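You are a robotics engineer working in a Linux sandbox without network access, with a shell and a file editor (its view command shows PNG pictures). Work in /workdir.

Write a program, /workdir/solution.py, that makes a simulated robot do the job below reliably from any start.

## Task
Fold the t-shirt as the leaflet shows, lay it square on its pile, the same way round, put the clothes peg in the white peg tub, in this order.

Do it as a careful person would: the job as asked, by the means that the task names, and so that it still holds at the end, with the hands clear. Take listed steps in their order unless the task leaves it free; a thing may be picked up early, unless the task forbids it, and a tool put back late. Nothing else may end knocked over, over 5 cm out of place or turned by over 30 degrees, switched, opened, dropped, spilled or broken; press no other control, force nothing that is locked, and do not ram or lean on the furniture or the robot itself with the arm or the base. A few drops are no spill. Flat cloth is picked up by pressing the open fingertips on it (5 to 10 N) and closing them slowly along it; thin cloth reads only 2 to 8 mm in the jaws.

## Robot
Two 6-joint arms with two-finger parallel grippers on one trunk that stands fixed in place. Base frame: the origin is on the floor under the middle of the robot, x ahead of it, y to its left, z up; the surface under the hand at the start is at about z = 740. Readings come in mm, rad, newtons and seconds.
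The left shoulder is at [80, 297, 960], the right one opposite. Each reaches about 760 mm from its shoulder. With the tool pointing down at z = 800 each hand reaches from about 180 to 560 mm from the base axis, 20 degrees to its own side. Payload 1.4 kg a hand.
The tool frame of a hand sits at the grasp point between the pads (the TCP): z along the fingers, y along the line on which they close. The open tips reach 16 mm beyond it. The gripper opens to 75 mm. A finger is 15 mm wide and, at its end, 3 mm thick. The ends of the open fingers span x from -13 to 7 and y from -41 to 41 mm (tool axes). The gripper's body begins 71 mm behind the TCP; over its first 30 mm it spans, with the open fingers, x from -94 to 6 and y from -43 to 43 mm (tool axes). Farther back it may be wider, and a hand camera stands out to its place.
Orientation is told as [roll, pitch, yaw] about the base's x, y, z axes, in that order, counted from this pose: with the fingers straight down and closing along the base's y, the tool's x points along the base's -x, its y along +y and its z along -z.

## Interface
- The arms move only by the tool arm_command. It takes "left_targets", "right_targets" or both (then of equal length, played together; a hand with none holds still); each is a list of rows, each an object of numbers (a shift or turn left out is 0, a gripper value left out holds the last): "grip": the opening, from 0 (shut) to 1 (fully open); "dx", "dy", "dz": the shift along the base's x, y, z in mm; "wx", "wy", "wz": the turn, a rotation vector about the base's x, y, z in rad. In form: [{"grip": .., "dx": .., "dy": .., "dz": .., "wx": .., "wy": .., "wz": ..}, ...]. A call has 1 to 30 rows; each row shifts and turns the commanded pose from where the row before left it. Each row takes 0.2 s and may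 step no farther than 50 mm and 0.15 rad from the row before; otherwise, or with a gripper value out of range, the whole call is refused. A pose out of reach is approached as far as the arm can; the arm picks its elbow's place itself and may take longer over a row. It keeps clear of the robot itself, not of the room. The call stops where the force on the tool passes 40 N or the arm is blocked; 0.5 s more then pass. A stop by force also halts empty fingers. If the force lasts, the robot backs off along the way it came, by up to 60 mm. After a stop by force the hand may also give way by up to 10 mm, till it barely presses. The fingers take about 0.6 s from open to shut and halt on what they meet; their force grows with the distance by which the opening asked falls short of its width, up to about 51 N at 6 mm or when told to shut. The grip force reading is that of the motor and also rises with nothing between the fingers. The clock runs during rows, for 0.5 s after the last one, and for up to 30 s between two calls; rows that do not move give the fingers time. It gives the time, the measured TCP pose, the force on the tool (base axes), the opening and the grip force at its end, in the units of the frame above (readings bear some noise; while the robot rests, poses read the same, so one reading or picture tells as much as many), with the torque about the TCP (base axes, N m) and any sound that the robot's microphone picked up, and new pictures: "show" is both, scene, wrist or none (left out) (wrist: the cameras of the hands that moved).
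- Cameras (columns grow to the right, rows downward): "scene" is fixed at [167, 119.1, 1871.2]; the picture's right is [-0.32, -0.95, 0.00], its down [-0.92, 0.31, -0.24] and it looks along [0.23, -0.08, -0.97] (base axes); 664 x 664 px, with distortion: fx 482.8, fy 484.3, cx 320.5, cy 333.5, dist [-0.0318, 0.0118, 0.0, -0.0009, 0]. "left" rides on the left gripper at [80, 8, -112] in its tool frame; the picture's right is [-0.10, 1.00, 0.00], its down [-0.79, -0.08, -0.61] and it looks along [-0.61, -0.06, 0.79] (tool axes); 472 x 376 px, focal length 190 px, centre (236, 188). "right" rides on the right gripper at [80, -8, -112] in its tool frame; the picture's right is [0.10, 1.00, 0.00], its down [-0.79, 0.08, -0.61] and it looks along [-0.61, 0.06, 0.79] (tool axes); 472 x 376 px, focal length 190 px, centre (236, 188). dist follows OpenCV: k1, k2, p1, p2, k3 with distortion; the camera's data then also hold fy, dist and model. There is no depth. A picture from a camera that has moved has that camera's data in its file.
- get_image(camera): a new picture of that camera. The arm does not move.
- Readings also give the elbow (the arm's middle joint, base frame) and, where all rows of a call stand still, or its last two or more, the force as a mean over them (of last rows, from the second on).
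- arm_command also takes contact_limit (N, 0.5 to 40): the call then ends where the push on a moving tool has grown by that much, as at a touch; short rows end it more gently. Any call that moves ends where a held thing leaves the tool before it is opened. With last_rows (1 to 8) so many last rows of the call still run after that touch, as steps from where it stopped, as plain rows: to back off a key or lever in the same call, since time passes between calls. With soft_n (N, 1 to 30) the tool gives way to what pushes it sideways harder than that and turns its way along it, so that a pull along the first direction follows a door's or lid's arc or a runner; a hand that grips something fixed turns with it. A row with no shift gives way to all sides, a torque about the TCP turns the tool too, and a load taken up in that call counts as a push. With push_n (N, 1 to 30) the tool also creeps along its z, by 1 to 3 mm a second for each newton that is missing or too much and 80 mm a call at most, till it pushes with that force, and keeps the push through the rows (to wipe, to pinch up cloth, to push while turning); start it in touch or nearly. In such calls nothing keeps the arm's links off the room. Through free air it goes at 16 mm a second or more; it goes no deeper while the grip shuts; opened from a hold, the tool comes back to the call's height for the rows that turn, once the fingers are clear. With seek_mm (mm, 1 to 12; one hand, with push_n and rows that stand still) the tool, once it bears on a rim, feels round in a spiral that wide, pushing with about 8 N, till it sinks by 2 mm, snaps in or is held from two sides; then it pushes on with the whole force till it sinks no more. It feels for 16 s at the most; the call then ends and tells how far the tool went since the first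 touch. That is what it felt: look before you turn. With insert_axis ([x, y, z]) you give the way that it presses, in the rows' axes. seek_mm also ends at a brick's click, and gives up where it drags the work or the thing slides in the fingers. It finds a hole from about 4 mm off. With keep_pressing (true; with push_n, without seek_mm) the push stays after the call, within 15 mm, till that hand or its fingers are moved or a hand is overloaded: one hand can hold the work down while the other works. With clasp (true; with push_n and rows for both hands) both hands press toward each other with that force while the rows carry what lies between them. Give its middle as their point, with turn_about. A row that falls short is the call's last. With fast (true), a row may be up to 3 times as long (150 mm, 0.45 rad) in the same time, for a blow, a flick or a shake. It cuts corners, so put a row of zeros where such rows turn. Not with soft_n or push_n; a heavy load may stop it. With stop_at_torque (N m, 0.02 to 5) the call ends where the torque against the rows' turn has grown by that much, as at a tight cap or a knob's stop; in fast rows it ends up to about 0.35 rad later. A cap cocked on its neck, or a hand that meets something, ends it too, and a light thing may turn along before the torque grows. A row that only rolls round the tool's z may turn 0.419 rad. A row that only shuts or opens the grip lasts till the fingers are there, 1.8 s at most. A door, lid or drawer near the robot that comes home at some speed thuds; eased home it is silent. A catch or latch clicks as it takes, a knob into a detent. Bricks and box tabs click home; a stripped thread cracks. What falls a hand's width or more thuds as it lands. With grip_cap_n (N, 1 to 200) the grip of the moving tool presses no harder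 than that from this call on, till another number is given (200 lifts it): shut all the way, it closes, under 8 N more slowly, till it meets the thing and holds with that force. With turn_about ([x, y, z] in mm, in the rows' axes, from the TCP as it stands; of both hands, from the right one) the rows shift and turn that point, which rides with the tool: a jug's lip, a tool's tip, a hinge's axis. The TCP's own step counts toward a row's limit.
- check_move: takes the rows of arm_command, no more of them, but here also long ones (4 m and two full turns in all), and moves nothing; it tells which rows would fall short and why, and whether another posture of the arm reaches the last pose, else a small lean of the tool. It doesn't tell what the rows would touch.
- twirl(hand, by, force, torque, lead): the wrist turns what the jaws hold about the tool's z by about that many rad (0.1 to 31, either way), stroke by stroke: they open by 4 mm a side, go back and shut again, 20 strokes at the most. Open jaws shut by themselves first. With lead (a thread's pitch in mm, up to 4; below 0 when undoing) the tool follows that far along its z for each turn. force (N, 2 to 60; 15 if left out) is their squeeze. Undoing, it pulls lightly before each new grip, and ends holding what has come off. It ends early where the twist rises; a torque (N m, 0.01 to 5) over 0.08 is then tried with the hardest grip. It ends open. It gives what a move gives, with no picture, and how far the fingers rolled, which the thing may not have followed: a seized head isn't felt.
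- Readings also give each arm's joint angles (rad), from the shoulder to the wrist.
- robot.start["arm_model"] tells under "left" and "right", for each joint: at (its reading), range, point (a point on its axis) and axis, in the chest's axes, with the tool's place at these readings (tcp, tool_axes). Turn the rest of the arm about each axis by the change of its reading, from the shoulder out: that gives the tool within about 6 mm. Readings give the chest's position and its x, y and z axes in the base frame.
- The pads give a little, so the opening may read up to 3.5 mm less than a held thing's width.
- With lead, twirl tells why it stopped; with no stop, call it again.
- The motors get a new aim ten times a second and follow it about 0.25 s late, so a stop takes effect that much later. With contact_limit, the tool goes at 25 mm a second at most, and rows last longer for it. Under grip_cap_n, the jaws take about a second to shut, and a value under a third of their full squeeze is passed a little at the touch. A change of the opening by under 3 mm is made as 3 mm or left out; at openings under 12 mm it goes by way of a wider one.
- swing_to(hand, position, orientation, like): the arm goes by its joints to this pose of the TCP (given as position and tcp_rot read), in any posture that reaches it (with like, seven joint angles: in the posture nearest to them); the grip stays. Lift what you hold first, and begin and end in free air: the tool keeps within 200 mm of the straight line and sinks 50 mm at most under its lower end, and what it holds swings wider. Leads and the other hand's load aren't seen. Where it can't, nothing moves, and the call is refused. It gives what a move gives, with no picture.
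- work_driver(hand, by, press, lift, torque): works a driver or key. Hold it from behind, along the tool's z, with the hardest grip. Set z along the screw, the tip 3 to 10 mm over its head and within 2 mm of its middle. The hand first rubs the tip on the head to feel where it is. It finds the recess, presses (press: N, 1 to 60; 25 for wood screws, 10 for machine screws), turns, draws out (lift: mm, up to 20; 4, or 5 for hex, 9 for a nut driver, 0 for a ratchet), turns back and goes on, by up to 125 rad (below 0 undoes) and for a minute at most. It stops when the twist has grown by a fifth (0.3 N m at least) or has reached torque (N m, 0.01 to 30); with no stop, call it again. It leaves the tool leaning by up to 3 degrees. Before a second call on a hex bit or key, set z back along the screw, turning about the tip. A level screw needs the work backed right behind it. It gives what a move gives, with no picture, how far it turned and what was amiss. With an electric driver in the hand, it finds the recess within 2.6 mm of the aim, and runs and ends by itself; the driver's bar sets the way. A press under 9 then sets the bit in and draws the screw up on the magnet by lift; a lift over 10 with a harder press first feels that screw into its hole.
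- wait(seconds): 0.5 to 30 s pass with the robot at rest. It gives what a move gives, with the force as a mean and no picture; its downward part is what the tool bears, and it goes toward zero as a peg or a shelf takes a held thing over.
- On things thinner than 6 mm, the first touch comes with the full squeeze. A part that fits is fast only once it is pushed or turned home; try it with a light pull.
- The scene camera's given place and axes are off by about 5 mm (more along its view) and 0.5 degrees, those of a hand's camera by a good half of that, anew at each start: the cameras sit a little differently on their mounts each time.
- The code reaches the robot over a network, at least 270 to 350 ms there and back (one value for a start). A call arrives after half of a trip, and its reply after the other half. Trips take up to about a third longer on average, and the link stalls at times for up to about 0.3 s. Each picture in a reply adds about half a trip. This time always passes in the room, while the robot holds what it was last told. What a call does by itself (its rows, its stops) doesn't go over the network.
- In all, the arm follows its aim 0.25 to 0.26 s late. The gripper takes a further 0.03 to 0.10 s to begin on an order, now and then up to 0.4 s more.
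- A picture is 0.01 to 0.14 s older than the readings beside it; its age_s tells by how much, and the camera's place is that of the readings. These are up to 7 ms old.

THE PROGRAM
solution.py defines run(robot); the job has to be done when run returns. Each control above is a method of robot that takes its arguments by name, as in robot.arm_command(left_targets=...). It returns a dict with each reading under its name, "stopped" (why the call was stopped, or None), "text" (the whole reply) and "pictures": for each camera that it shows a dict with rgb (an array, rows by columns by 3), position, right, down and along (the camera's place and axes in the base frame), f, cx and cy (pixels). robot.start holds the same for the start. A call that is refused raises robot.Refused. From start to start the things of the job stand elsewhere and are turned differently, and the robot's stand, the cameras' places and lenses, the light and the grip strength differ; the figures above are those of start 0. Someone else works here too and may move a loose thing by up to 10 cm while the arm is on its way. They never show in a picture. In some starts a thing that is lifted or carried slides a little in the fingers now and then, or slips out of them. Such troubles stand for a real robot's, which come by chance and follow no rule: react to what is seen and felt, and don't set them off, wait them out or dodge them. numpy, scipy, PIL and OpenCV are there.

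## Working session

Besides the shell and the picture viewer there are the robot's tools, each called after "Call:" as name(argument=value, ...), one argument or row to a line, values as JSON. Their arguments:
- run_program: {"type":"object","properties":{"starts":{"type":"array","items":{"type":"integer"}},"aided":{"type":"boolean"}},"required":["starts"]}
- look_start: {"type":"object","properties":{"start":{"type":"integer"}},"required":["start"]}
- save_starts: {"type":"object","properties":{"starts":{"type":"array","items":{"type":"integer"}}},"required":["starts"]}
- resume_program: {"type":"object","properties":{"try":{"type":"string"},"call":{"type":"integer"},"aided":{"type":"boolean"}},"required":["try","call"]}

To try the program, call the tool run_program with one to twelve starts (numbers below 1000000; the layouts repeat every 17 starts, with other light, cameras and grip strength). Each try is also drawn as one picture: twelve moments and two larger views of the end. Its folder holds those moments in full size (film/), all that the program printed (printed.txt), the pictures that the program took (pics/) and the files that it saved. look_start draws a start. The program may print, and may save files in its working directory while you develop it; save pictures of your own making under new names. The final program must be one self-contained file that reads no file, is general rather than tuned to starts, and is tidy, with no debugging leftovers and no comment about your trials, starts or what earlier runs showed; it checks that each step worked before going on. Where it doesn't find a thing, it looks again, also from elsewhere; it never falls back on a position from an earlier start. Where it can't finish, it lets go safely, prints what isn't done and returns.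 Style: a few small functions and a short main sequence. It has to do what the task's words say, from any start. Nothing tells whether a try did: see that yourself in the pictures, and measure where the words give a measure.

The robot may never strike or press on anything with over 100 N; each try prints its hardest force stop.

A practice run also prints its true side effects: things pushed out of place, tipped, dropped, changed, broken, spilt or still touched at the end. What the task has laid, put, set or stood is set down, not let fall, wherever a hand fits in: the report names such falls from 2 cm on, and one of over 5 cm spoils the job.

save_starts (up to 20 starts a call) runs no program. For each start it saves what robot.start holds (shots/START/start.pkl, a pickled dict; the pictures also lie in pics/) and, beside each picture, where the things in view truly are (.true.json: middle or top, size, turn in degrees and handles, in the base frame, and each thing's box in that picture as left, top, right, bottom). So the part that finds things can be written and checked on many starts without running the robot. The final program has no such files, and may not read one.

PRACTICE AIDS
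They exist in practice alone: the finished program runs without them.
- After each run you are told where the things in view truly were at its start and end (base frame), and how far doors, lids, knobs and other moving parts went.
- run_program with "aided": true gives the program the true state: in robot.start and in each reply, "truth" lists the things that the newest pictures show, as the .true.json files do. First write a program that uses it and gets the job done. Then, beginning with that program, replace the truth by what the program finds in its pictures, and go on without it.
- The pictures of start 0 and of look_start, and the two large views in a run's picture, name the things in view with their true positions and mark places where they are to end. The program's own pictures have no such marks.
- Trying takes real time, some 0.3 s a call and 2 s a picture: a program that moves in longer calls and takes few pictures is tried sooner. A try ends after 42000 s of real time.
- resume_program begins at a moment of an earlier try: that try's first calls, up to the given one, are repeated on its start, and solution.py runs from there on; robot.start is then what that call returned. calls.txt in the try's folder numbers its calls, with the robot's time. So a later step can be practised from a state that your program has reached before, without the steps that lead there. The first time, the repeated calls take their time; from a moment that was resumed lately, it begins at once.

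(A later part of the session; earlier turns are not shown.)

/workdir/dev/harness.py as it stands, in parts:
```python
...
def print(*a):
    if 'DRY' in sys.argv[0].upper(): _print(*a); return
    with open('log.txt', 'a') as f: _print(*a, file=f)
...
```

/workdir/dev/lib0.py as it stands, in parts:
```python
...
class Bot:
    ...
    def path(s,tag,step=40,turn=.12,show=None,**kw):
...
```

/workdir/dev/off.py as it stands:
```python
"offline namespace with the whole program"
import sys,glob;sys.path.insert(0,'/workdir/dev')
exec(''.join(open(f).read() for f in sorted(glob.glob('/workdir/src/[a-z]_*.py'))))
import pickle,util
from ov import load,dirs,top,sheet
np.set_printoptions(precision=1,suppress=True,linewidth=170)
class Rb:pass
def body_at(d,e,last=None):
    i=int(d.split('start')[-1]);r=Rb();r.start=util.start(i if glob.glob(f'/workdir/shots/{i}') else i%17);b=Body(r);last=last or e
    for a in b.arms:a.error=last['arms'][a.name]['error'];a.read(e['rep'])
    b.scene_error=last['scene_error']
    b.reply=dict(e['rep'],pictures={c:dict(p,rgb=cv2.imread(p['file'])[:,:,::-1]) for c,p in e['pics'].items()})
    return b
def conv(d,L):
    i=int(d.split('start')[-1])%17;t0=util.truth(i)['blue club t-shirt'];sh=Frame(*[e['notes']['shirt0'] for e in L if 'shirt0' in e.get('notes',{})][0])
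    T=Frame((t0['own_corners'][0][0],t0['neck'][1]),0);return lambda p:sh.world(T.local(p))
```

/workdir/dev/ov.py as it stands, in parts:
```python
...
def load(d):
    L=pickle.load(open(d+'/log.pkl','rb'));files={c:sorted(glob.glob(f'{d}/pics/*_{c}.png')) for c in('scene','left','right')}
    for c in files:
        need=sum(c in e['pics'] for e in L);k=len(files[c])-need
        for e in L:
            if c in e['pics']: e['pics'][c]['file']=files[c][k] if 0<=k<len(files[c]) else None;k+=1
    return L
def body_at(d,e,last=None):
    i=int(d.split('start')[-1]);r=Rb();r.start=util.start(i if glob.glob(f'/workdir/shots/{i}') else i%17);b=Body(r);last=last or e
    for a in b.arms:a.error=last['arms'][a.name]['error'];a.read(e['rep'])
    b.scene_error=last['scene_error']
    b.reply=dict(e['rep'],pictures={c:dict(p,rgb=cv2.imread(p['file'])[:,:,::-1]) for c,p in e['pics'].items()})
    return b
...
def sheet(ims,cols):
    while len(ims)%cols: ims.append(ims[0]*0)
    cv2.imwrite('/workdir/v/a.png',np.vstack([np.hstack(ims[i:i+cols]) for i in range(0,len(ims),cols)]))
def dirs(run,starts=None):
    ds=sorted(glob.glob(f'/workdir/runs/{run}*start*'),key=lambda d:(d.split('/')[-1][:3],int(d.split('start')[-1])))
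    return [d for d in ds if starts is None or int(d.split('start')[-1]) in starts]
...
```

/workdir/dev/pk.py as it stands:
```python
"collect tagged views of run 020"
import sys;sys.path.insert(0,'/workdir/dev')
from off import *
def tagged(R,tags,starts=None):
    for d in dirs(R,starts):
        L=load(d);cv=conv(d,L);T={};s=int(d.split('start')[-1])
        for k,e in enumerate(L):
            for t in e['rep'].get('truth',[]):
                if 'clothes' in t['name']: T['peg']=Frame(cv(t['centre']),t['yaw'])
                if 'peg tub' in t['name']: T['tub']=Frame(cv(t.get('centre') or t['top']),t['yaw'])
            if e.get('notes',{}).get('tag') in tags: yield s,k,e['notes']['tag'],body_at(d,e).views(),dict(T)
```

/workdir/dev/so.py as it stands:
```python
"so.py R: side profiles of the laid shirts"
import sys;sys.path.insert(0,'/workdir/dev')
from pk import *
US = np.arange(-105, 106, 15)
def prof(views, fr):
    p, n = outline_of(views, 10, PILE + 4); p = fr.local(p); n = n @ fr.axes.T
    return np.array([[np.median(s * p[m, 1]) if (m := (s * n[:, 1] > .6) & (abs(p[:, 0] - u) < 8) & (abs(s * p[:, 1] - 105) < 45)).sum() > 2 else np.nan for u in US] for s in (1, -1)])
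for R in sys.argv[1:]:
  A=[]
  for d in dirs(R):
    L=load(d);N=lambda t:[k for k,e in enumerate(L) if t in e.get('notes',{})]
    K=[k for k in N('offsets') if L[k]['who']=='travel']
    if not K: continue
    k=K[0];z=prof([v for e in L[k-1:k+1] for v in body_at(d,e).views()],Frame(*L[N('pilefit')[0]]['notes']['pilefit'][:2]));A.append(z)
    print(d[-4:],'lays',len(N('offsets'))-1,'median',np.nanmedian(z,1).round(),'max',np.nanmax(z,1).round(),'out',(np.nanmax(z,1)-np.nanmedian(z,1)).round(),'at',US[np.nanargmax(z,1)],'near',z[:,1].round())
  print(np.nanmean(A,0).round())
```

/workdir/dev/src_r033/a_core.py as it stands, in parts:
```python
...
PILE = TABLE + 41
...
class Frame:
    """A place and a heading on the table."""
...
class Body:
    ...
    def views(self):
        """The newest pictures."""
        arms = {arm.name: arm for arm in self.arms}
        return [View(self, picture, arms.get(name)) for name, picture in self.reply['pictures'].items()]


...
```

```bash
cd /workdir; for d in runs/035_*; do echo $(grep -h 'variant' $d/printed.txt $d/log.txt | head -1) $(grep -h 'on pile laid' $d/log.txt $d/printed.txt | head -1 | cut -c16-170); done; python dev/so.py 035 2>&1 | grep -v "WARN\|Warn\|nanm" | head -12; python - <<'E' 2>&1 | grep -v "WARN\|Warn\|nanm"
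import sys;sys.path.insert(0,'/workdir/dev')
from pk import *
ims=[]
for d in dirs('035'):
    L=load(d);K=[k for k,e in enumerate(L) if 'offsets' in e.get('notes',{}) and e['who']=='travel'];F=[e['notes']['pilefit'] for e in L if 'pilefit' in e.get('notes',{})]
    print(d[-4:],[np.round(e['notes']['offsets']).tolist() for e in L if e.get('notes',{}).get('offsets') is not None])
    pile=Frame(*F[0][:2]);v=body_at(d,L[K[0]-1]).views()[0];im=top(v,pile,(-150,160),(-150,150),1.0,PILE+15)
    im=np.clip((im.astype(float)/255)**0.8*255,0,255).astype(np.uint8);cv2.rectangle(im,(150-107,160-122),(150+107,160+122),(0,0,255))
    s=int(d[-4:]);cv2.putText(im,str(s),(3,18),0,.6,(0,0,255),2);ims.append((s in (5018, 5052, 5086, 5120, 5021, 5028),s%17,im))
sheet([i[2] for i in sorted(ims,key=lambda i:i[:2])],6)
E
grep -h '!!\|Not done' runs/035*/log.txt runs/035*/printed.txt | cut -c1-200
```

```text
variant 5001 0.6 middle [ -3.1 -17.9] corners [-123. 92. -121. -109. 106. -117. 126. 63.] top 819.0 neck [116.9 4.1] fit [ 3.6 -2.1]
variant 5004 0.6 middle [ 6.5 -6.2] corners [ 125. 100. -108. 87. -110. -98. 120. -113.] top 814.0 neck [130. -3.5] fit [ 3.3 -2.1]
variant 5011 0.6 middle [ 6.1 -3.8] corners [-110. 92. -112. -102. 125. -96. 121. 90.] top 819.0 neck [124.8 8.4] fit [1. 1.3]
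variant 5018 1.2 middle [ 0.9 -3.2] corners [-118. 90. -117. -107. 124. -87. 115. 91.] top 815.0 neck [123.8 7.3] fit [ 2.7 -2.1]
variant 5021 1.2 middle [ 1. -7.3] corners [ 117. 105. -107. 88. -118. -97. 113. -125.] top 817.0 neck [127.6 -12.5] fit [ 0.7 -2.6]
variant 5028 1.2 middle [ 7.4 -3.2] corners [-102. 95. -107. -102. 118. -124. 120. 117.] top 815.0 neck [132.2 -2.4] fit [-0.1 0.8]
variant 5035 0.6 middle [-7.5 -6.8] corners [-120. 90. -123. -100. 105. -106. 108. 90.] top 821.0 neck [113.1 -2.1] fit [-0.9 0.6]
variant 5052 1.2 middle [ 1.7 -5.4] corners [-113. 101. -119. -100. 117. -116. 121. 93.] top 816.0 neck [126.7 9.4] fit [2.5 1.5]
variant 5069 0.6 middle [-8.3 -5.5] corners [-120. 94. -122. -95. 103. -108. 106. 88.] top 820.0 neck [121.2 -4.8] fit [2. 1.3]
variant 5086 1.2 middle [ 1.4 -4.2] corners [-112. 89. -116. -98. 121. -103. 113. 95.] top 815.0 neck [123. 1.3] fit [1.9 0.2]
variant 5103 0.6 middle [-9.1 1.7] corners [-116. 107. -119. -93. 93. -101. 106. 94.] top 821.0 neck [114.4 -9. ] fit [1.3 0.9]
variant 5120 1.2 middle [-5.4 -9.4] corners [-116. 86. -121. -102. 103. -117. 112. 96.] top 816.0 neck [125.3 -6.6] fit [ 0.1 -1.2]
5001 lays 1 median [ 91. 116.] max [ 94. 122.] out [3. 6.] at [45 45] near [ 93. 114.]
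5004 lays 2 median [ 98. 110.] max [103. 115.] out [5. 6.] at [60 75] near [ 93. 106.]
5011 lays 1 median [ 92. 108.] max [ 94. 112.] out [2. 5.] at [-90  60] near [ 94. 103.]
5018 lays 1 median [ 91. 108.] max [ 93. 118.] out [ 2. 10.] at [-90  45] near [ 93. 111.]
5021 lays 3 median [100. 116.] max [110. 120.] out [9. 4.] at [60 75] near [ 93. 103.]
5028 lays 2 median [101. 115.] max [112. 125.] out [10. 10.] at [105  90] near [ 96. 107.]
5035 lays 1 median [ 93. 108.] max [ 95. 117.] out [2. 9.] at [30 30] near [ 93. 108.]
5052 lays 2 median [ 97. 114.] max [103. 116.] out [5. 2.] at [-105   45] near [102. 109.]
5069 lays 3 median [ 97. 114.] max [101. 120.] out [4. 6.] at [30 60] near [ 96. 105.]
5086 lays 1 median [ 93. 106.] max [100. 111.] out [6. 5.] at [75 45] near [ 90. 103.]
5103 lays 3 median [ 94. 101.] max [ 95. 114.] out [ 1. 13.] at [-90  75] near [ 95. 101.]
5120 lays 3 median [105. 113.] max [114. 116.] out [9. 3.] at [45 60] near [nan nan]
5001 [[29.0, 6.0, 4.0], [3.0, -4.0, 2.0]]
5004 [[27.0, -27.0, -4.0], [43.0, -13.0, 0.0], [19.0, -12.0, 0.0]]
5011 [[30.0, 0.0, 4.0], [12.0, 1.0, 2.0]]
5018 [[10.0, 1.0, 4.0]]
5021 [[33.0, -46.0, -12.0], [47.0, -20.0, -2.0], [48.0, -22.0, -2.0], [12.0, -22.0, -2.0]]
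5028 [[28.0, -20.0, -6.0], [31.0, -1.0, 4.0], [16.0, -8.0, 0.0]]
5035 [[25.0, 6.0, 8.0], [2.0, -10.0, 2.0]]
5052 [[32.0, 22.0, 14.0], [31.0, 9.0, 8.0], [12.0, -1.0, 2.0]]
5069 [[29.0, -20.0, -4.0], [27.0, -17.0, -4.0], [25.0, -3.0, 0.0], [6.0, -13.0, -2.0]]
5086 [[28.0, -11.0, 0.0], [9.0, -7.0, 2.0]]
5103 [[23.0, -20.0, -4.0], [23.0, -22.0, -6.0], [27.0, -16.0, -4.0], [4.0, -12.0, -2.0]]
5120 [[20.0, -25.0, -4.0], [21.0, -22.0, -4.0], [31.0, -14.0, -4.0], [8.0, -18.0, 0.0]]
    !! stopped in row 3 (left hand): the held thing left the tool; the commanded pose is now the measured one
    !! stopped in row 3 (left hand): the held thing left the tool; the commanded pose is now the measured one
Not done: the t-shirt lies on its pile, but not square.
```

View /workdir/v/a.png

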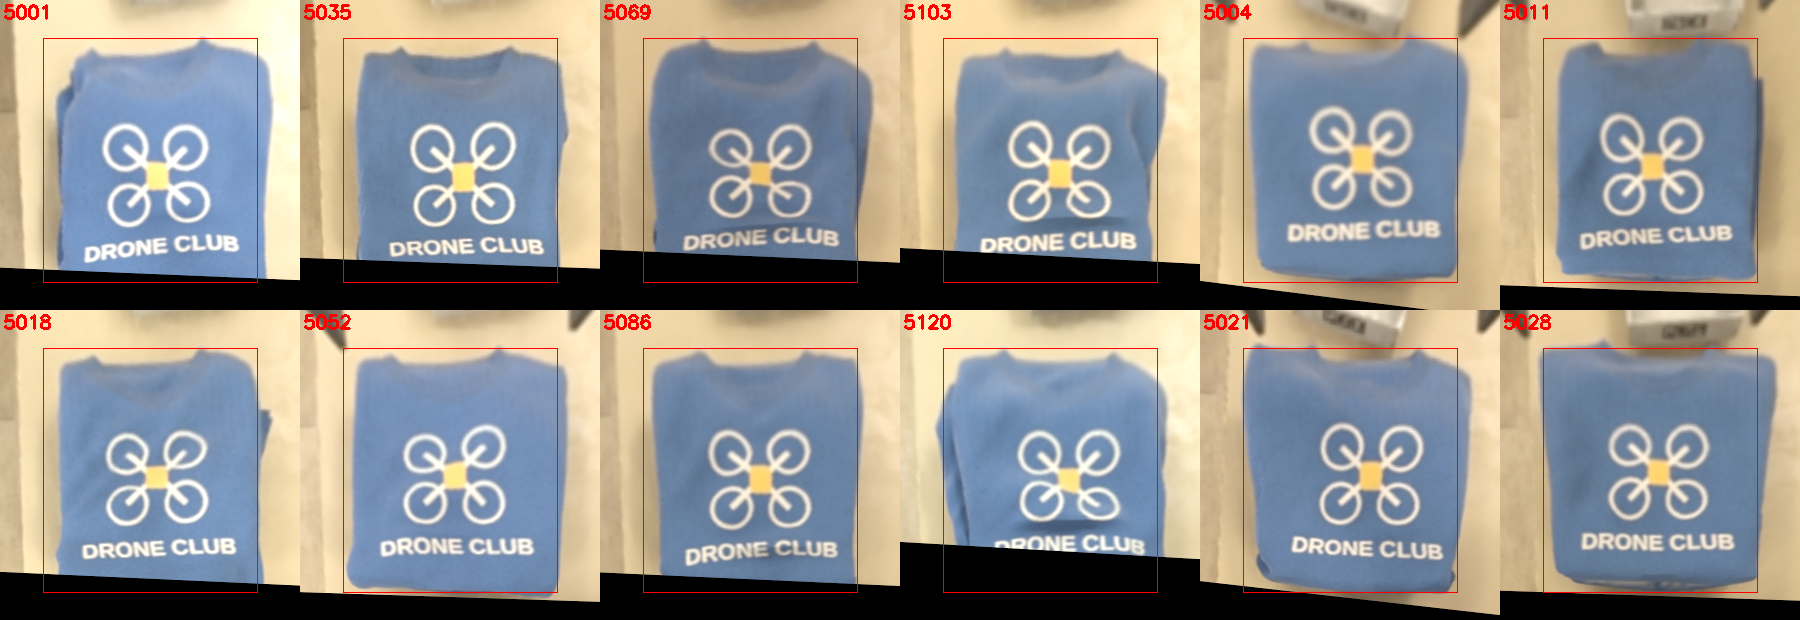

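```bash
cd /workdir; ls; wc -l src/*.py; cat src/c_shirt.py
```

```text
dev
pics
runs
shots
solution.py
src
start0
v
  490 src/a_core.py
  185 src/b_cloth.py
  303 src/c_shirt.py
  148 src/d_peg.py
   42 src/e_main.py
 1168 total


# ---------------------------------------------------------------- folding

def flip_in(body, arm, shirt, fold, slant, lying, point, out, bite, peak, least, lift=0):
    """Pinch a point of the shirt's edge, whose part lies in the given frame, and turn it over the fold line.

    That line passes the point at v = fold and slants outward toward the collar by so many degrees.
    """
    inner, inward = point - bite * out, -arm.side * shirt.axes[1]
    place, flap = lying.world(inner), abs(inner[1]) - fold
    end = at(shirt.world(inner + (2 * flap - 8) * unit(arm.side * (slant - 90))), TABLE + 12 + lift)
    first, last = lying.heading + bearing(out) - arm.side * 90, shirt.heading - bearing(out) + arm.side * (90 + 2 * slant)
    tilt = arm.tilt_for([end + at(30 * inward, 10)], last, least)
    start = arm.tilt_for([at(lying.world(point), height) for height in (CLOTH, CLOTH + 60)], first, max(least, tilt - 20))
    put_aside(body, *(other for other in body.arms if other is not arm))
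    pinch(body, {arm: (place, out @ lying.axes, hand_axes(first, start))}, bite + 4, flat=True)
    body.move({arm: arch(arm, end, hand_axes(last, max(tilt, start - 10)), peak * flap)}, step=40, settle=True)
    held = arm.holds(0.8)
    let_go(body, {arm: inward}, 25, 26 if lift else 30, 15 if lift else 12)
    return held


def find_sleeve(body, arm, shirt):
    """The frame in which the pattern's sleeve lies on the real one, which the first flip has drawn along."""
    side = arm.side
    guess = Frame(Frame(shirt.world((305, side * 225)), shirt.heading + side * 10).world((-340, -side * 245)), shirt.heading + side * 10)
    outline = outline_of(look(body, {arm: (at(shirt.world((330, side * 225)), TABLE + 170), 0, -5)}))
    return refit(guess, (SLEEVE * [1, side])[::side], outline)[0]


def fold_side(body, arm, shirt, fold):
    """Turn one side in along v = fold: first by its lower edge, then by the cuff of its sleeve.

    Hem and shoulder are folded a little narrower than the middle, since they spread when the shirt is turned over.
    """
    mirror = np.array([1, arm.side])
    edge = (shirt, (60, 182) * mirror, (0, 1) * mirror)
    cuff = ((376, 281) - 35 * unit(32)) * mirror, unit(122) * mirror
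    if not (any(flip_in(body, arm, shirt, fold - 7, 3, *edge, bite, 0.7, -25) for bite in (36, 40, 44))
            and any(flip_in(body, arm, shirt, fold - 6, -4, find_sleeve(body, arm, shirt), *cuff, bite, 0.8, 0, 6 * (arm.side < 0))
                    for bite in (35, 39, 43))):
        raise Trouble(f'the {arm.name} side of the t-shirt could not be picked up')


def measure_strip(body, strip, length=480):
    """The middle and size of the shirt with both sides in."""
    views = [view for u, tilt in ((-150, -12), (min(90, 520 - strip.origin[0]), -8), (-130, -16))
             for view in look_at(body, strip, u, tilt=tilt)]
    strip, size, seen = fit_box(strip, (length, WIDTH), outline_of(views, 16))
    if seen < 0.4 or abs(size[1] - WIDTH) > 35:
        raise Trouble('the sides of the t-shirt did not stay in')
    return strip, size


def fold_sides(body, shirt):
    """Sides and sleeves in; the second fold makes up for where the first has come to lie."""
    fold_side(body, body.left, shirt, WIDTH / 2 - 1)
    views = look_at(body, shirt, 90, tilt=-12) + look_at(body, shirt, 330)
    shirt, _ = refit(shirt, SHIRT[len(HALF_SHIRT) - 5:], outline_of(views))
    places, facing = outline_of(views, 12)
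    across = shirt.local(places)[facing @ shirt.axes[1] > 0.8, 1]
    edge = np.median(np.r_[WIDTH / 2, across[np.abs(across - WIDTH / 2) < 35]])
    fold_side(body, body.right, shirt, np.clip(WIDTH - 1 - edge, WIDTH / 2 - 6, WIDTH / 2 + 6))
    return measure_strip(body, Frame(shirt.world((240, 0)), shirt.heading))


def make_room(body, strip, size):
    """Slide the strip to where both hands can work at its hem."""
    hem = strip.world((-size[0] / 2, 0))
    shift = np.array([max(285 - hem[0], 0), min(10 - hem[1], -15)])
    if shift[0] < 10 and shift[1] > -25:
        return strip, size
    aims = {}
    for arm in body.arms:
        tip, heading = at(strip.world((40, arm.side * 78)), TABLE + 5), -arm.side * 35
        aims[arm] = Goal(tip, hand_axes(heading, arm.tilt_for([tip + at(shift, 0), tip + 60 * UP], heading, 20)), 0.25)
    hover(body, aims, TABLE + 18)
    body.move({arm: [aim, Goal(push=4), Goal(push=4), Goal(aim.tip + at(shift, 0), push=4), Goal(push=4),
                     Goal(aim.tip + at(shift, 15)), Goal(aim.tip + at(shift, 55))] for arm, aim in aims.items()}, step=18)
    return measure_strip(body, Frame(strip.origin + shift, strip.heading), size[0])


def pinch_end(body, end, corners, bite, lean, thickness):
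    """Pinch both corners of an end, deeper each time, till the jaws hold that much cloth; tells how deep.

    The end's frame points into the cloth; corners gives each hand its v, its heading from that frame's, and its tilt.
    """
    body.travel({arm: Goal(at(end.world((50, 1.3 * v)), TABLE + 150), hand_axes(end.heading + heading, tilt))
                 for arm, (v, heading, tilt) in corners.items()})
    empty, bites = body.arms, {}
    for more, share in (0, 1), (4, 0.7), (8, 1), (4, 0.3):
        bites.update({arm: bite + more for arm in empty})
        spots = {arm: (end.world((bites[arm], v)), -end.axes[0], hand_axes(end.heading + heading, tilt, -np.sign(heading) * share * lean))
                 for arm, (v, heading, tilt) in corners.items() if arm in empty}
        pinch(body, spots, bite + 7 + thickness / 4 + 1.5 * more, thickness)
        body.move({arm: [Goal(arm.goal.tip + 10 * UP), Goal()] for arm in empty})
        empty = [arm for arm in empty if not arm.holds(0.8 if more else 2.4)]
        if not empty:
            return bites
        let_go(body, {arm: -end.axes[0] for arm in empty}, 0, 30, 14)
    raise Trouble('the end of the t-shirt could not be picked up')


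def holding(arm, frame, u, v, height, tilt, lean):
    """The goal of a hand that holds the hem at its side of a frame's middle line, with the nearer finger leaned down."""
    return Goal(at(frame.world((u, arm.side * v)), TABLE + height), hand_axes(frame.heading - arm.side * 90, tilt, arm.side * lean))


def fold_hem(body, strip, size):
    """Hem up to the collar.  Lifting the hem draws the collar nearer, so it is looked for on the way."""
    hem, v = Frame(strip.world((-size[0] / 2, 0)), strip.heading), size[1] / 2 - 28
    tilts = {arm: 28 - arm.side * max(hem.origin[1] / 7, -12) for arm in body.arms}
    bites = pinch_end(body, hem, {arm: (arm.side * v, -arm.side * 90, tilts[arm]) for arm in body.arms}, 28, 9, 2)
    back, v = 200 - hem.origin[0], v + 7
    way = (28, 60, 7), (back + 45, 170, 8), (back, 240, 15), (back + 90, 215, 8), (back + 180, 150, 0)
    body.move({arm: [holding(arm, hem, u, v, height, tilts[arm], lean) for u, height, lean in way] for arm in body.arms},
              step=38, show='wrist', settle=True)
    outline = outline_of(body.views())
    neck, seen = max((refit(Frame(hem.world((-drawn, 0)), hem.heading), NECK, outline) for drawn in (110, 150, 190, 230, 270)),
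                     key=lambda fit: fit[1])
    if seen < 0.3 or not all(arm.holds(0.8) for arm in body.arms):
        raise Trouble('the hem could not be brought up to the collar')
    top = Frame(neck.world((482, 0)), hem.heading + np.degrees(hem.local(neck.world((482, 0)))[1] / 400))
    ways = {}
    for arm, bite in bites.items():
        lean = next((lean for lean in range(-15, 45, 5) if arm.reaches(*holding(arm, top, 35 - bite, v, 34, tilts[arm], lean)[:2])), 45)
        ways[arm] = [holding(arm, top, -bite - ahead, v, height, tilts[arm], lean) for ahead, height in ((35, 74), (0, 24))]
    body.move(ways, step=26, settle=True)
    let_go(body, {arm: top.axes[0] for arm in body.arms}, 35)
    return Frame(top.world((-120, 0)), top.heading)


# ---------------------------------------------------------------- from the table to the pile

def measure_pack(body, pack, spread=15):
    """The middle and size of the folded shirt on the table."""
    views = look_at(body, Frame(pack.origin, 0), -70, tilt=-12)
    for u, tilt, enough in (40, -8, 0.6), (-10, -12, 0.6), (90, -8, 0):
        views += look_at(body, Frame(pack.origin, 0), u, tilt=tilt)
        guess, score = spot(views, View.cloth_votes, box(240, WIDTH), pack.heading + np.arange(-spread, spread + 1, 5),
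                            pack.origin[0] + [-110, 110], pack.origin[1] + [-110, 110], [TABLE + 8])
        found, size, seen = fit_box(guess, (240, WIDTH), outline_of(views, 18))
        if score > 0.6 and seen >= enough:
            return found, np.array([np.clip(size[0], 228, 244), size[1]])
    raise Trouble('the folded t-shirt was not found')


def swivel(body, pack, target):
    """Press on the middle of the pack and turn it to the target, a little too far at first since it trails the hand."""
    arm = take_turn(body, pack.origin)
    angle = target.heading - pack.heading
    angle += np.sign(angle) * (22 if abs(angle) > 90 else 12)
    first = bearing(pack.origin - arm.base) - angle / 2
    start, finish = at(pack.origin, TABLE + 8), at(target.origin, TABLE + 8)
    hover(body, {arm: Goal(start, hand_axes(first, 0), 1.0)}, TABLE + 28)
    body.move({arm: [Goal(start), Goal(push=1.5), Goal(push=3)]}, step=14)
    way = [Goal(start + share * (finish - start), hand_axes(first + share * angle, 0), push=3) for share in (0.25, 0.5, 0.75, 1)]
    untwist = Goal(axes=hand_axes(first + angle - np.sign(angle) * 8, 0), push=3)
    body.move({arm: way + [untwist, Goal(finish + 12 * UP), Goal(finish + 90 * UP)]}, step=42)


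def turn_round(body, pack):
    """Turn the pack on the table till its collar end is nearest, so that it lies the right way round once turned over."""
    y = min(15, pack.origin[1] + 90)
    target = Frame((365, y), -19 + y / 8)
    swivel(body, Frame(pack.origin, pack.heading - 180), target)
    for again in True, True, False:
        pack, size = measure_pack(body, target, 45)
        if abs(pack.heading - target.heading) < 15 and np.linalg.norm(pack.origin - target.origin) < 45:
            return pack, size
        if again:
            swivel(body, pack, target)
    raise Trouble('the folded t-shirt could not be turned round')


def pile_in(views):
    pile, score = spot(views, View.cloth_votes, box(*PILE_SIZE), range(-30, 31, 5), (250, 500), (230, 640), [PILE - 8])
    return pile if score > 0.4 else None


def print_in(views, pile, u, height):
    """The frame of the chest print, four rings round a bar, on a shirt that lies at that height on the pile."""
    rings = [[(0, 0)] + [corner + radius * unit(bearing(-corner) + angle) for radius in (21.5, 17.5) for angle in range(0, 361, 15)]
             for corner in box(53, 55)]
    shape, (x, y) = np.vstack(rings + [(0, 0), box(26, 20)[[0, 1, 2, 3, 0]]]), pile.world((u, 0))
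    found, score = spot(views, View.print_votes, shape, pile.heading + np.arange(-18, 19, 2), (x - 50, x + 50), (y - 45, y + 45), [height], 1.5)
    return found if score > 0.27 else None


def over_pile(body, pile, top):
    """Two pictures of the pile from the left hand."""
    put_aside(body, body.right)
    return [view for u in (-45, 75) for view in look(body, {body.left: (at(pile.world((u, 0)), top + 215), 0, -8)})]


def find_pile(body):
    """The frame of the pile's top, with u toward the collar: its outline gives the heading, the print on it the place."""
    for places, tolerance in ([(290, 400), (300, 300)], 12), ([(300, 510), (400, 400), (240, 380)], 25):
        pile = search(body, 'the pile', pile_in, places)
        views = over_pile(body, pile, PILE)
        pile, size, _ = fit_box(pile, PILE_SIZE, outline_of(views, 6, PILE - 12))
        printed = print_in(views[:1], pile, PILE_PRINT[0], PILE)
        if printed is not None and np.abs(np.r_[size - PILE_SIZE, pile.local(printed.origin) - PILE_PRINT]).max() < tolerance + 3:
            return Frame(Frame(printed.origin, pile.heading + 1).world(-PILE_PRINT), pile.heading + 1)
    raise Trouble('no pile with its collars away from the robot was found')


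def offsets(views, pile):
    """By its print: how far beyond its place the shirt lies, how far its collar is to the left, and how it is turned."""
    printed = print_in(views, pile, -10, PILE + 26)
    if printed is None:
        return None
    (u, v), angle = pile.local(printed.origin), printed.heading - pile.heading
    return u - LAID_PRINT, v + 90 * np.radians(angle) - 1, angle


def stretched(arm, tip, heading, tilt, lean):
    """The goal at a place, with the hand turned toward the line of the arm no more than its reach needs.

    High up the hand leans, which only bends the cloth in its jaws; low down there is room for a tilt alone.
    """
    line, high = bearing(tip[:2] - arm.base), np.clip((tip[2] - PILE - 20) / 140, 0, 1)
    wanted = np.array([heading, tilt, lean])
    utmost = (1 - high) * np.array([line, 72, lean]) + high * np.array([heading, line - heading + 90, -100])
    for share in np.linspace(0, 1, 16):
        goal = Goal(tip, hand_axes(*wanted + share ** np.array([3, 2, 1]) * (utmost - wanted)))
        if arm.reaches(*goal[:2], 0.7):
            break
    return goal


def hand_at(arm, frame, tip, lean):
    """The goal of a hand that holds the pack's fold.  Close to the robot the fingers point toward it, to keep the wrist off it."""
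    across = arm.side * tip[1] < -130                      # a hand far over on the other side cannot turn back so far
    heading = 90 + (max(frame.heading, 0) if across else frame.heading)
    tip = np.r_[max(tip[0], NEAREST[arm.name]), tip[1:]]
    return stretched(arm, tip, heading, FOLD_TILT[arm.name], lean + 0.8 * max(UPRIGHT[arm.name] - tip[0], 0))


def carrying(arm, frame, v, middle, lean, skew=(0, 0)):
    """The goal of a hand v beside the middle between the hands; skew is the left hand's lead in u and z."""
    u, aside, height = middle + arm.side * np.array([skew[0] / 2, v, skew[1] / 2])
    return hand_at(arm, frame, at(frame.world((u, aside)), height), lean)


def carry(body, frame, v, steps, **options):
    body.move({arm: [carrying(arm, frame, v, *step) for step in steps] for arm in body.arms}, **options)
    if not all(arm.holds(0.8) for arm in body.arms):
        raise Trouble('the t-shirt slipped out of the fingers')


def lift_pack(body, pack, size):
    """Lift the pack by the corners of its fold; tells half the distance between the hands, and the length that hangs."""
    fold, v = Frame(pack.world((size[0] / 2, 0)), pack.heading + 180), size[1] / 2 - 18
    bites = pinch_end(body, fold, {arm: (-arm.side * v, -90, FOLD_TILT[arm.name]) for arm in body.arms}, 34, 0, 24)
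    span = size[0] - np.mean(list(bites.values()))
    way = (8, TABLE + 50, 0), (40, TABLE + 130, -5), (85, TABLE + 205, -20), (95, PILE + span + 42, -35)
    carry(body, pack, v + 4, [((span - size[0] / 2 - back, 0, height), lean) for back, height, lean in way])
    return v + 4, span


LEAD = 0.7


def way_down(body, pile, v, span, farther, lift):
    """Steps from hanging over the pile's far edge to lying on it all but for the fold.  Lifting the left hand swings the collar left."""
    for short in range(0, 41, 2):                          # the far edge may be beyond the right hand
        over, aside = (111 + farther, 0) + short * unit(208)
        if body.right.reaches(*carrying(body.right, pile, v, (over, aside, PILE + span + 12), -35)[:2], 0.46):
            break
    hang, lead = 12 + lift + (12 * (short > 0) - aside) / 1.2, LEAD * short
    far = np.array([over + lead / 2, aside, lead, hang, -35])
    near = np.array([119 + farther - span, 0, -5 - lift / 2, 0, 6])
    return [((u, across, PILE + up * span), lean, skew)
            for back, up in ((0.02, 1.21), (0, 1.02), (0.06, 0.88), (0.38, 0.67), (0.68, 0.455), (0.88, 0.26))
            for u, across, *skew, lean in [far + back * (near - far)]]


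def lay_on_pile(body, pile, v, span):
    """Lay the hanging pack on the pile from the far edge on, which turns it over; it is taken up again if it lands askew."""
    farther, lift = 0, 0
    for tolerance in 14, 17, None:
        way = way_down(body, pile, v, span, farther, lift)
        carry(body, pile, v, way[:1], settle=True)
        carry(body, pile, v, way[1:], step=30, settle=True, show='wrist')
        beyond, aside, _ = offsets([view for view in body.views() if view.arm is body.left], pile) or (15, 0, 0)
        if tolerance is None or max(-beyond, abs(aside)) < tolerance:
            break
        carry(body, pile, v, way[-2::-1], step=30)
        farther, lift = farther + max(8 - beyond, 0), np.clip(lift - aside / 1.3, -30, 30)
    pull_square(body, pile, v, max(beyond, 0), aside)


def pull_square(body, pile, v, beyond, aside):
    """Draw the shirt to its place by the fold, and let go.  The collar swings toward the hand that draws more."""
    left, right = (pile.local(arm.tip)[0] for arm in body.arms)
    middle, skew = (left + right) / 2, np.clip(left - right + 0.75 * (aside - 3.5), -18, 10)
    room = min(pile.world((middle + arm.side * skew / 2, arm.side * v))[0] - NEAREST[arm.name] for arm in body.arms)
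    pull = min(beyond + 5, middle + 74 + 0.4 * beyond, room - 6)
    for share, height in (0.7, 28), (1, 14):
        carry(body, pile, v, [((middle - share * pull, 0, PILE + height), 6, (skew, 0))], step=12, settle=True)
    let_go(body, {arm: -pile.axes[0] for arm in body.arms}, 16, 26, 20, lambda arm, tip: hand_at(arm, pile, tip, 6))
```

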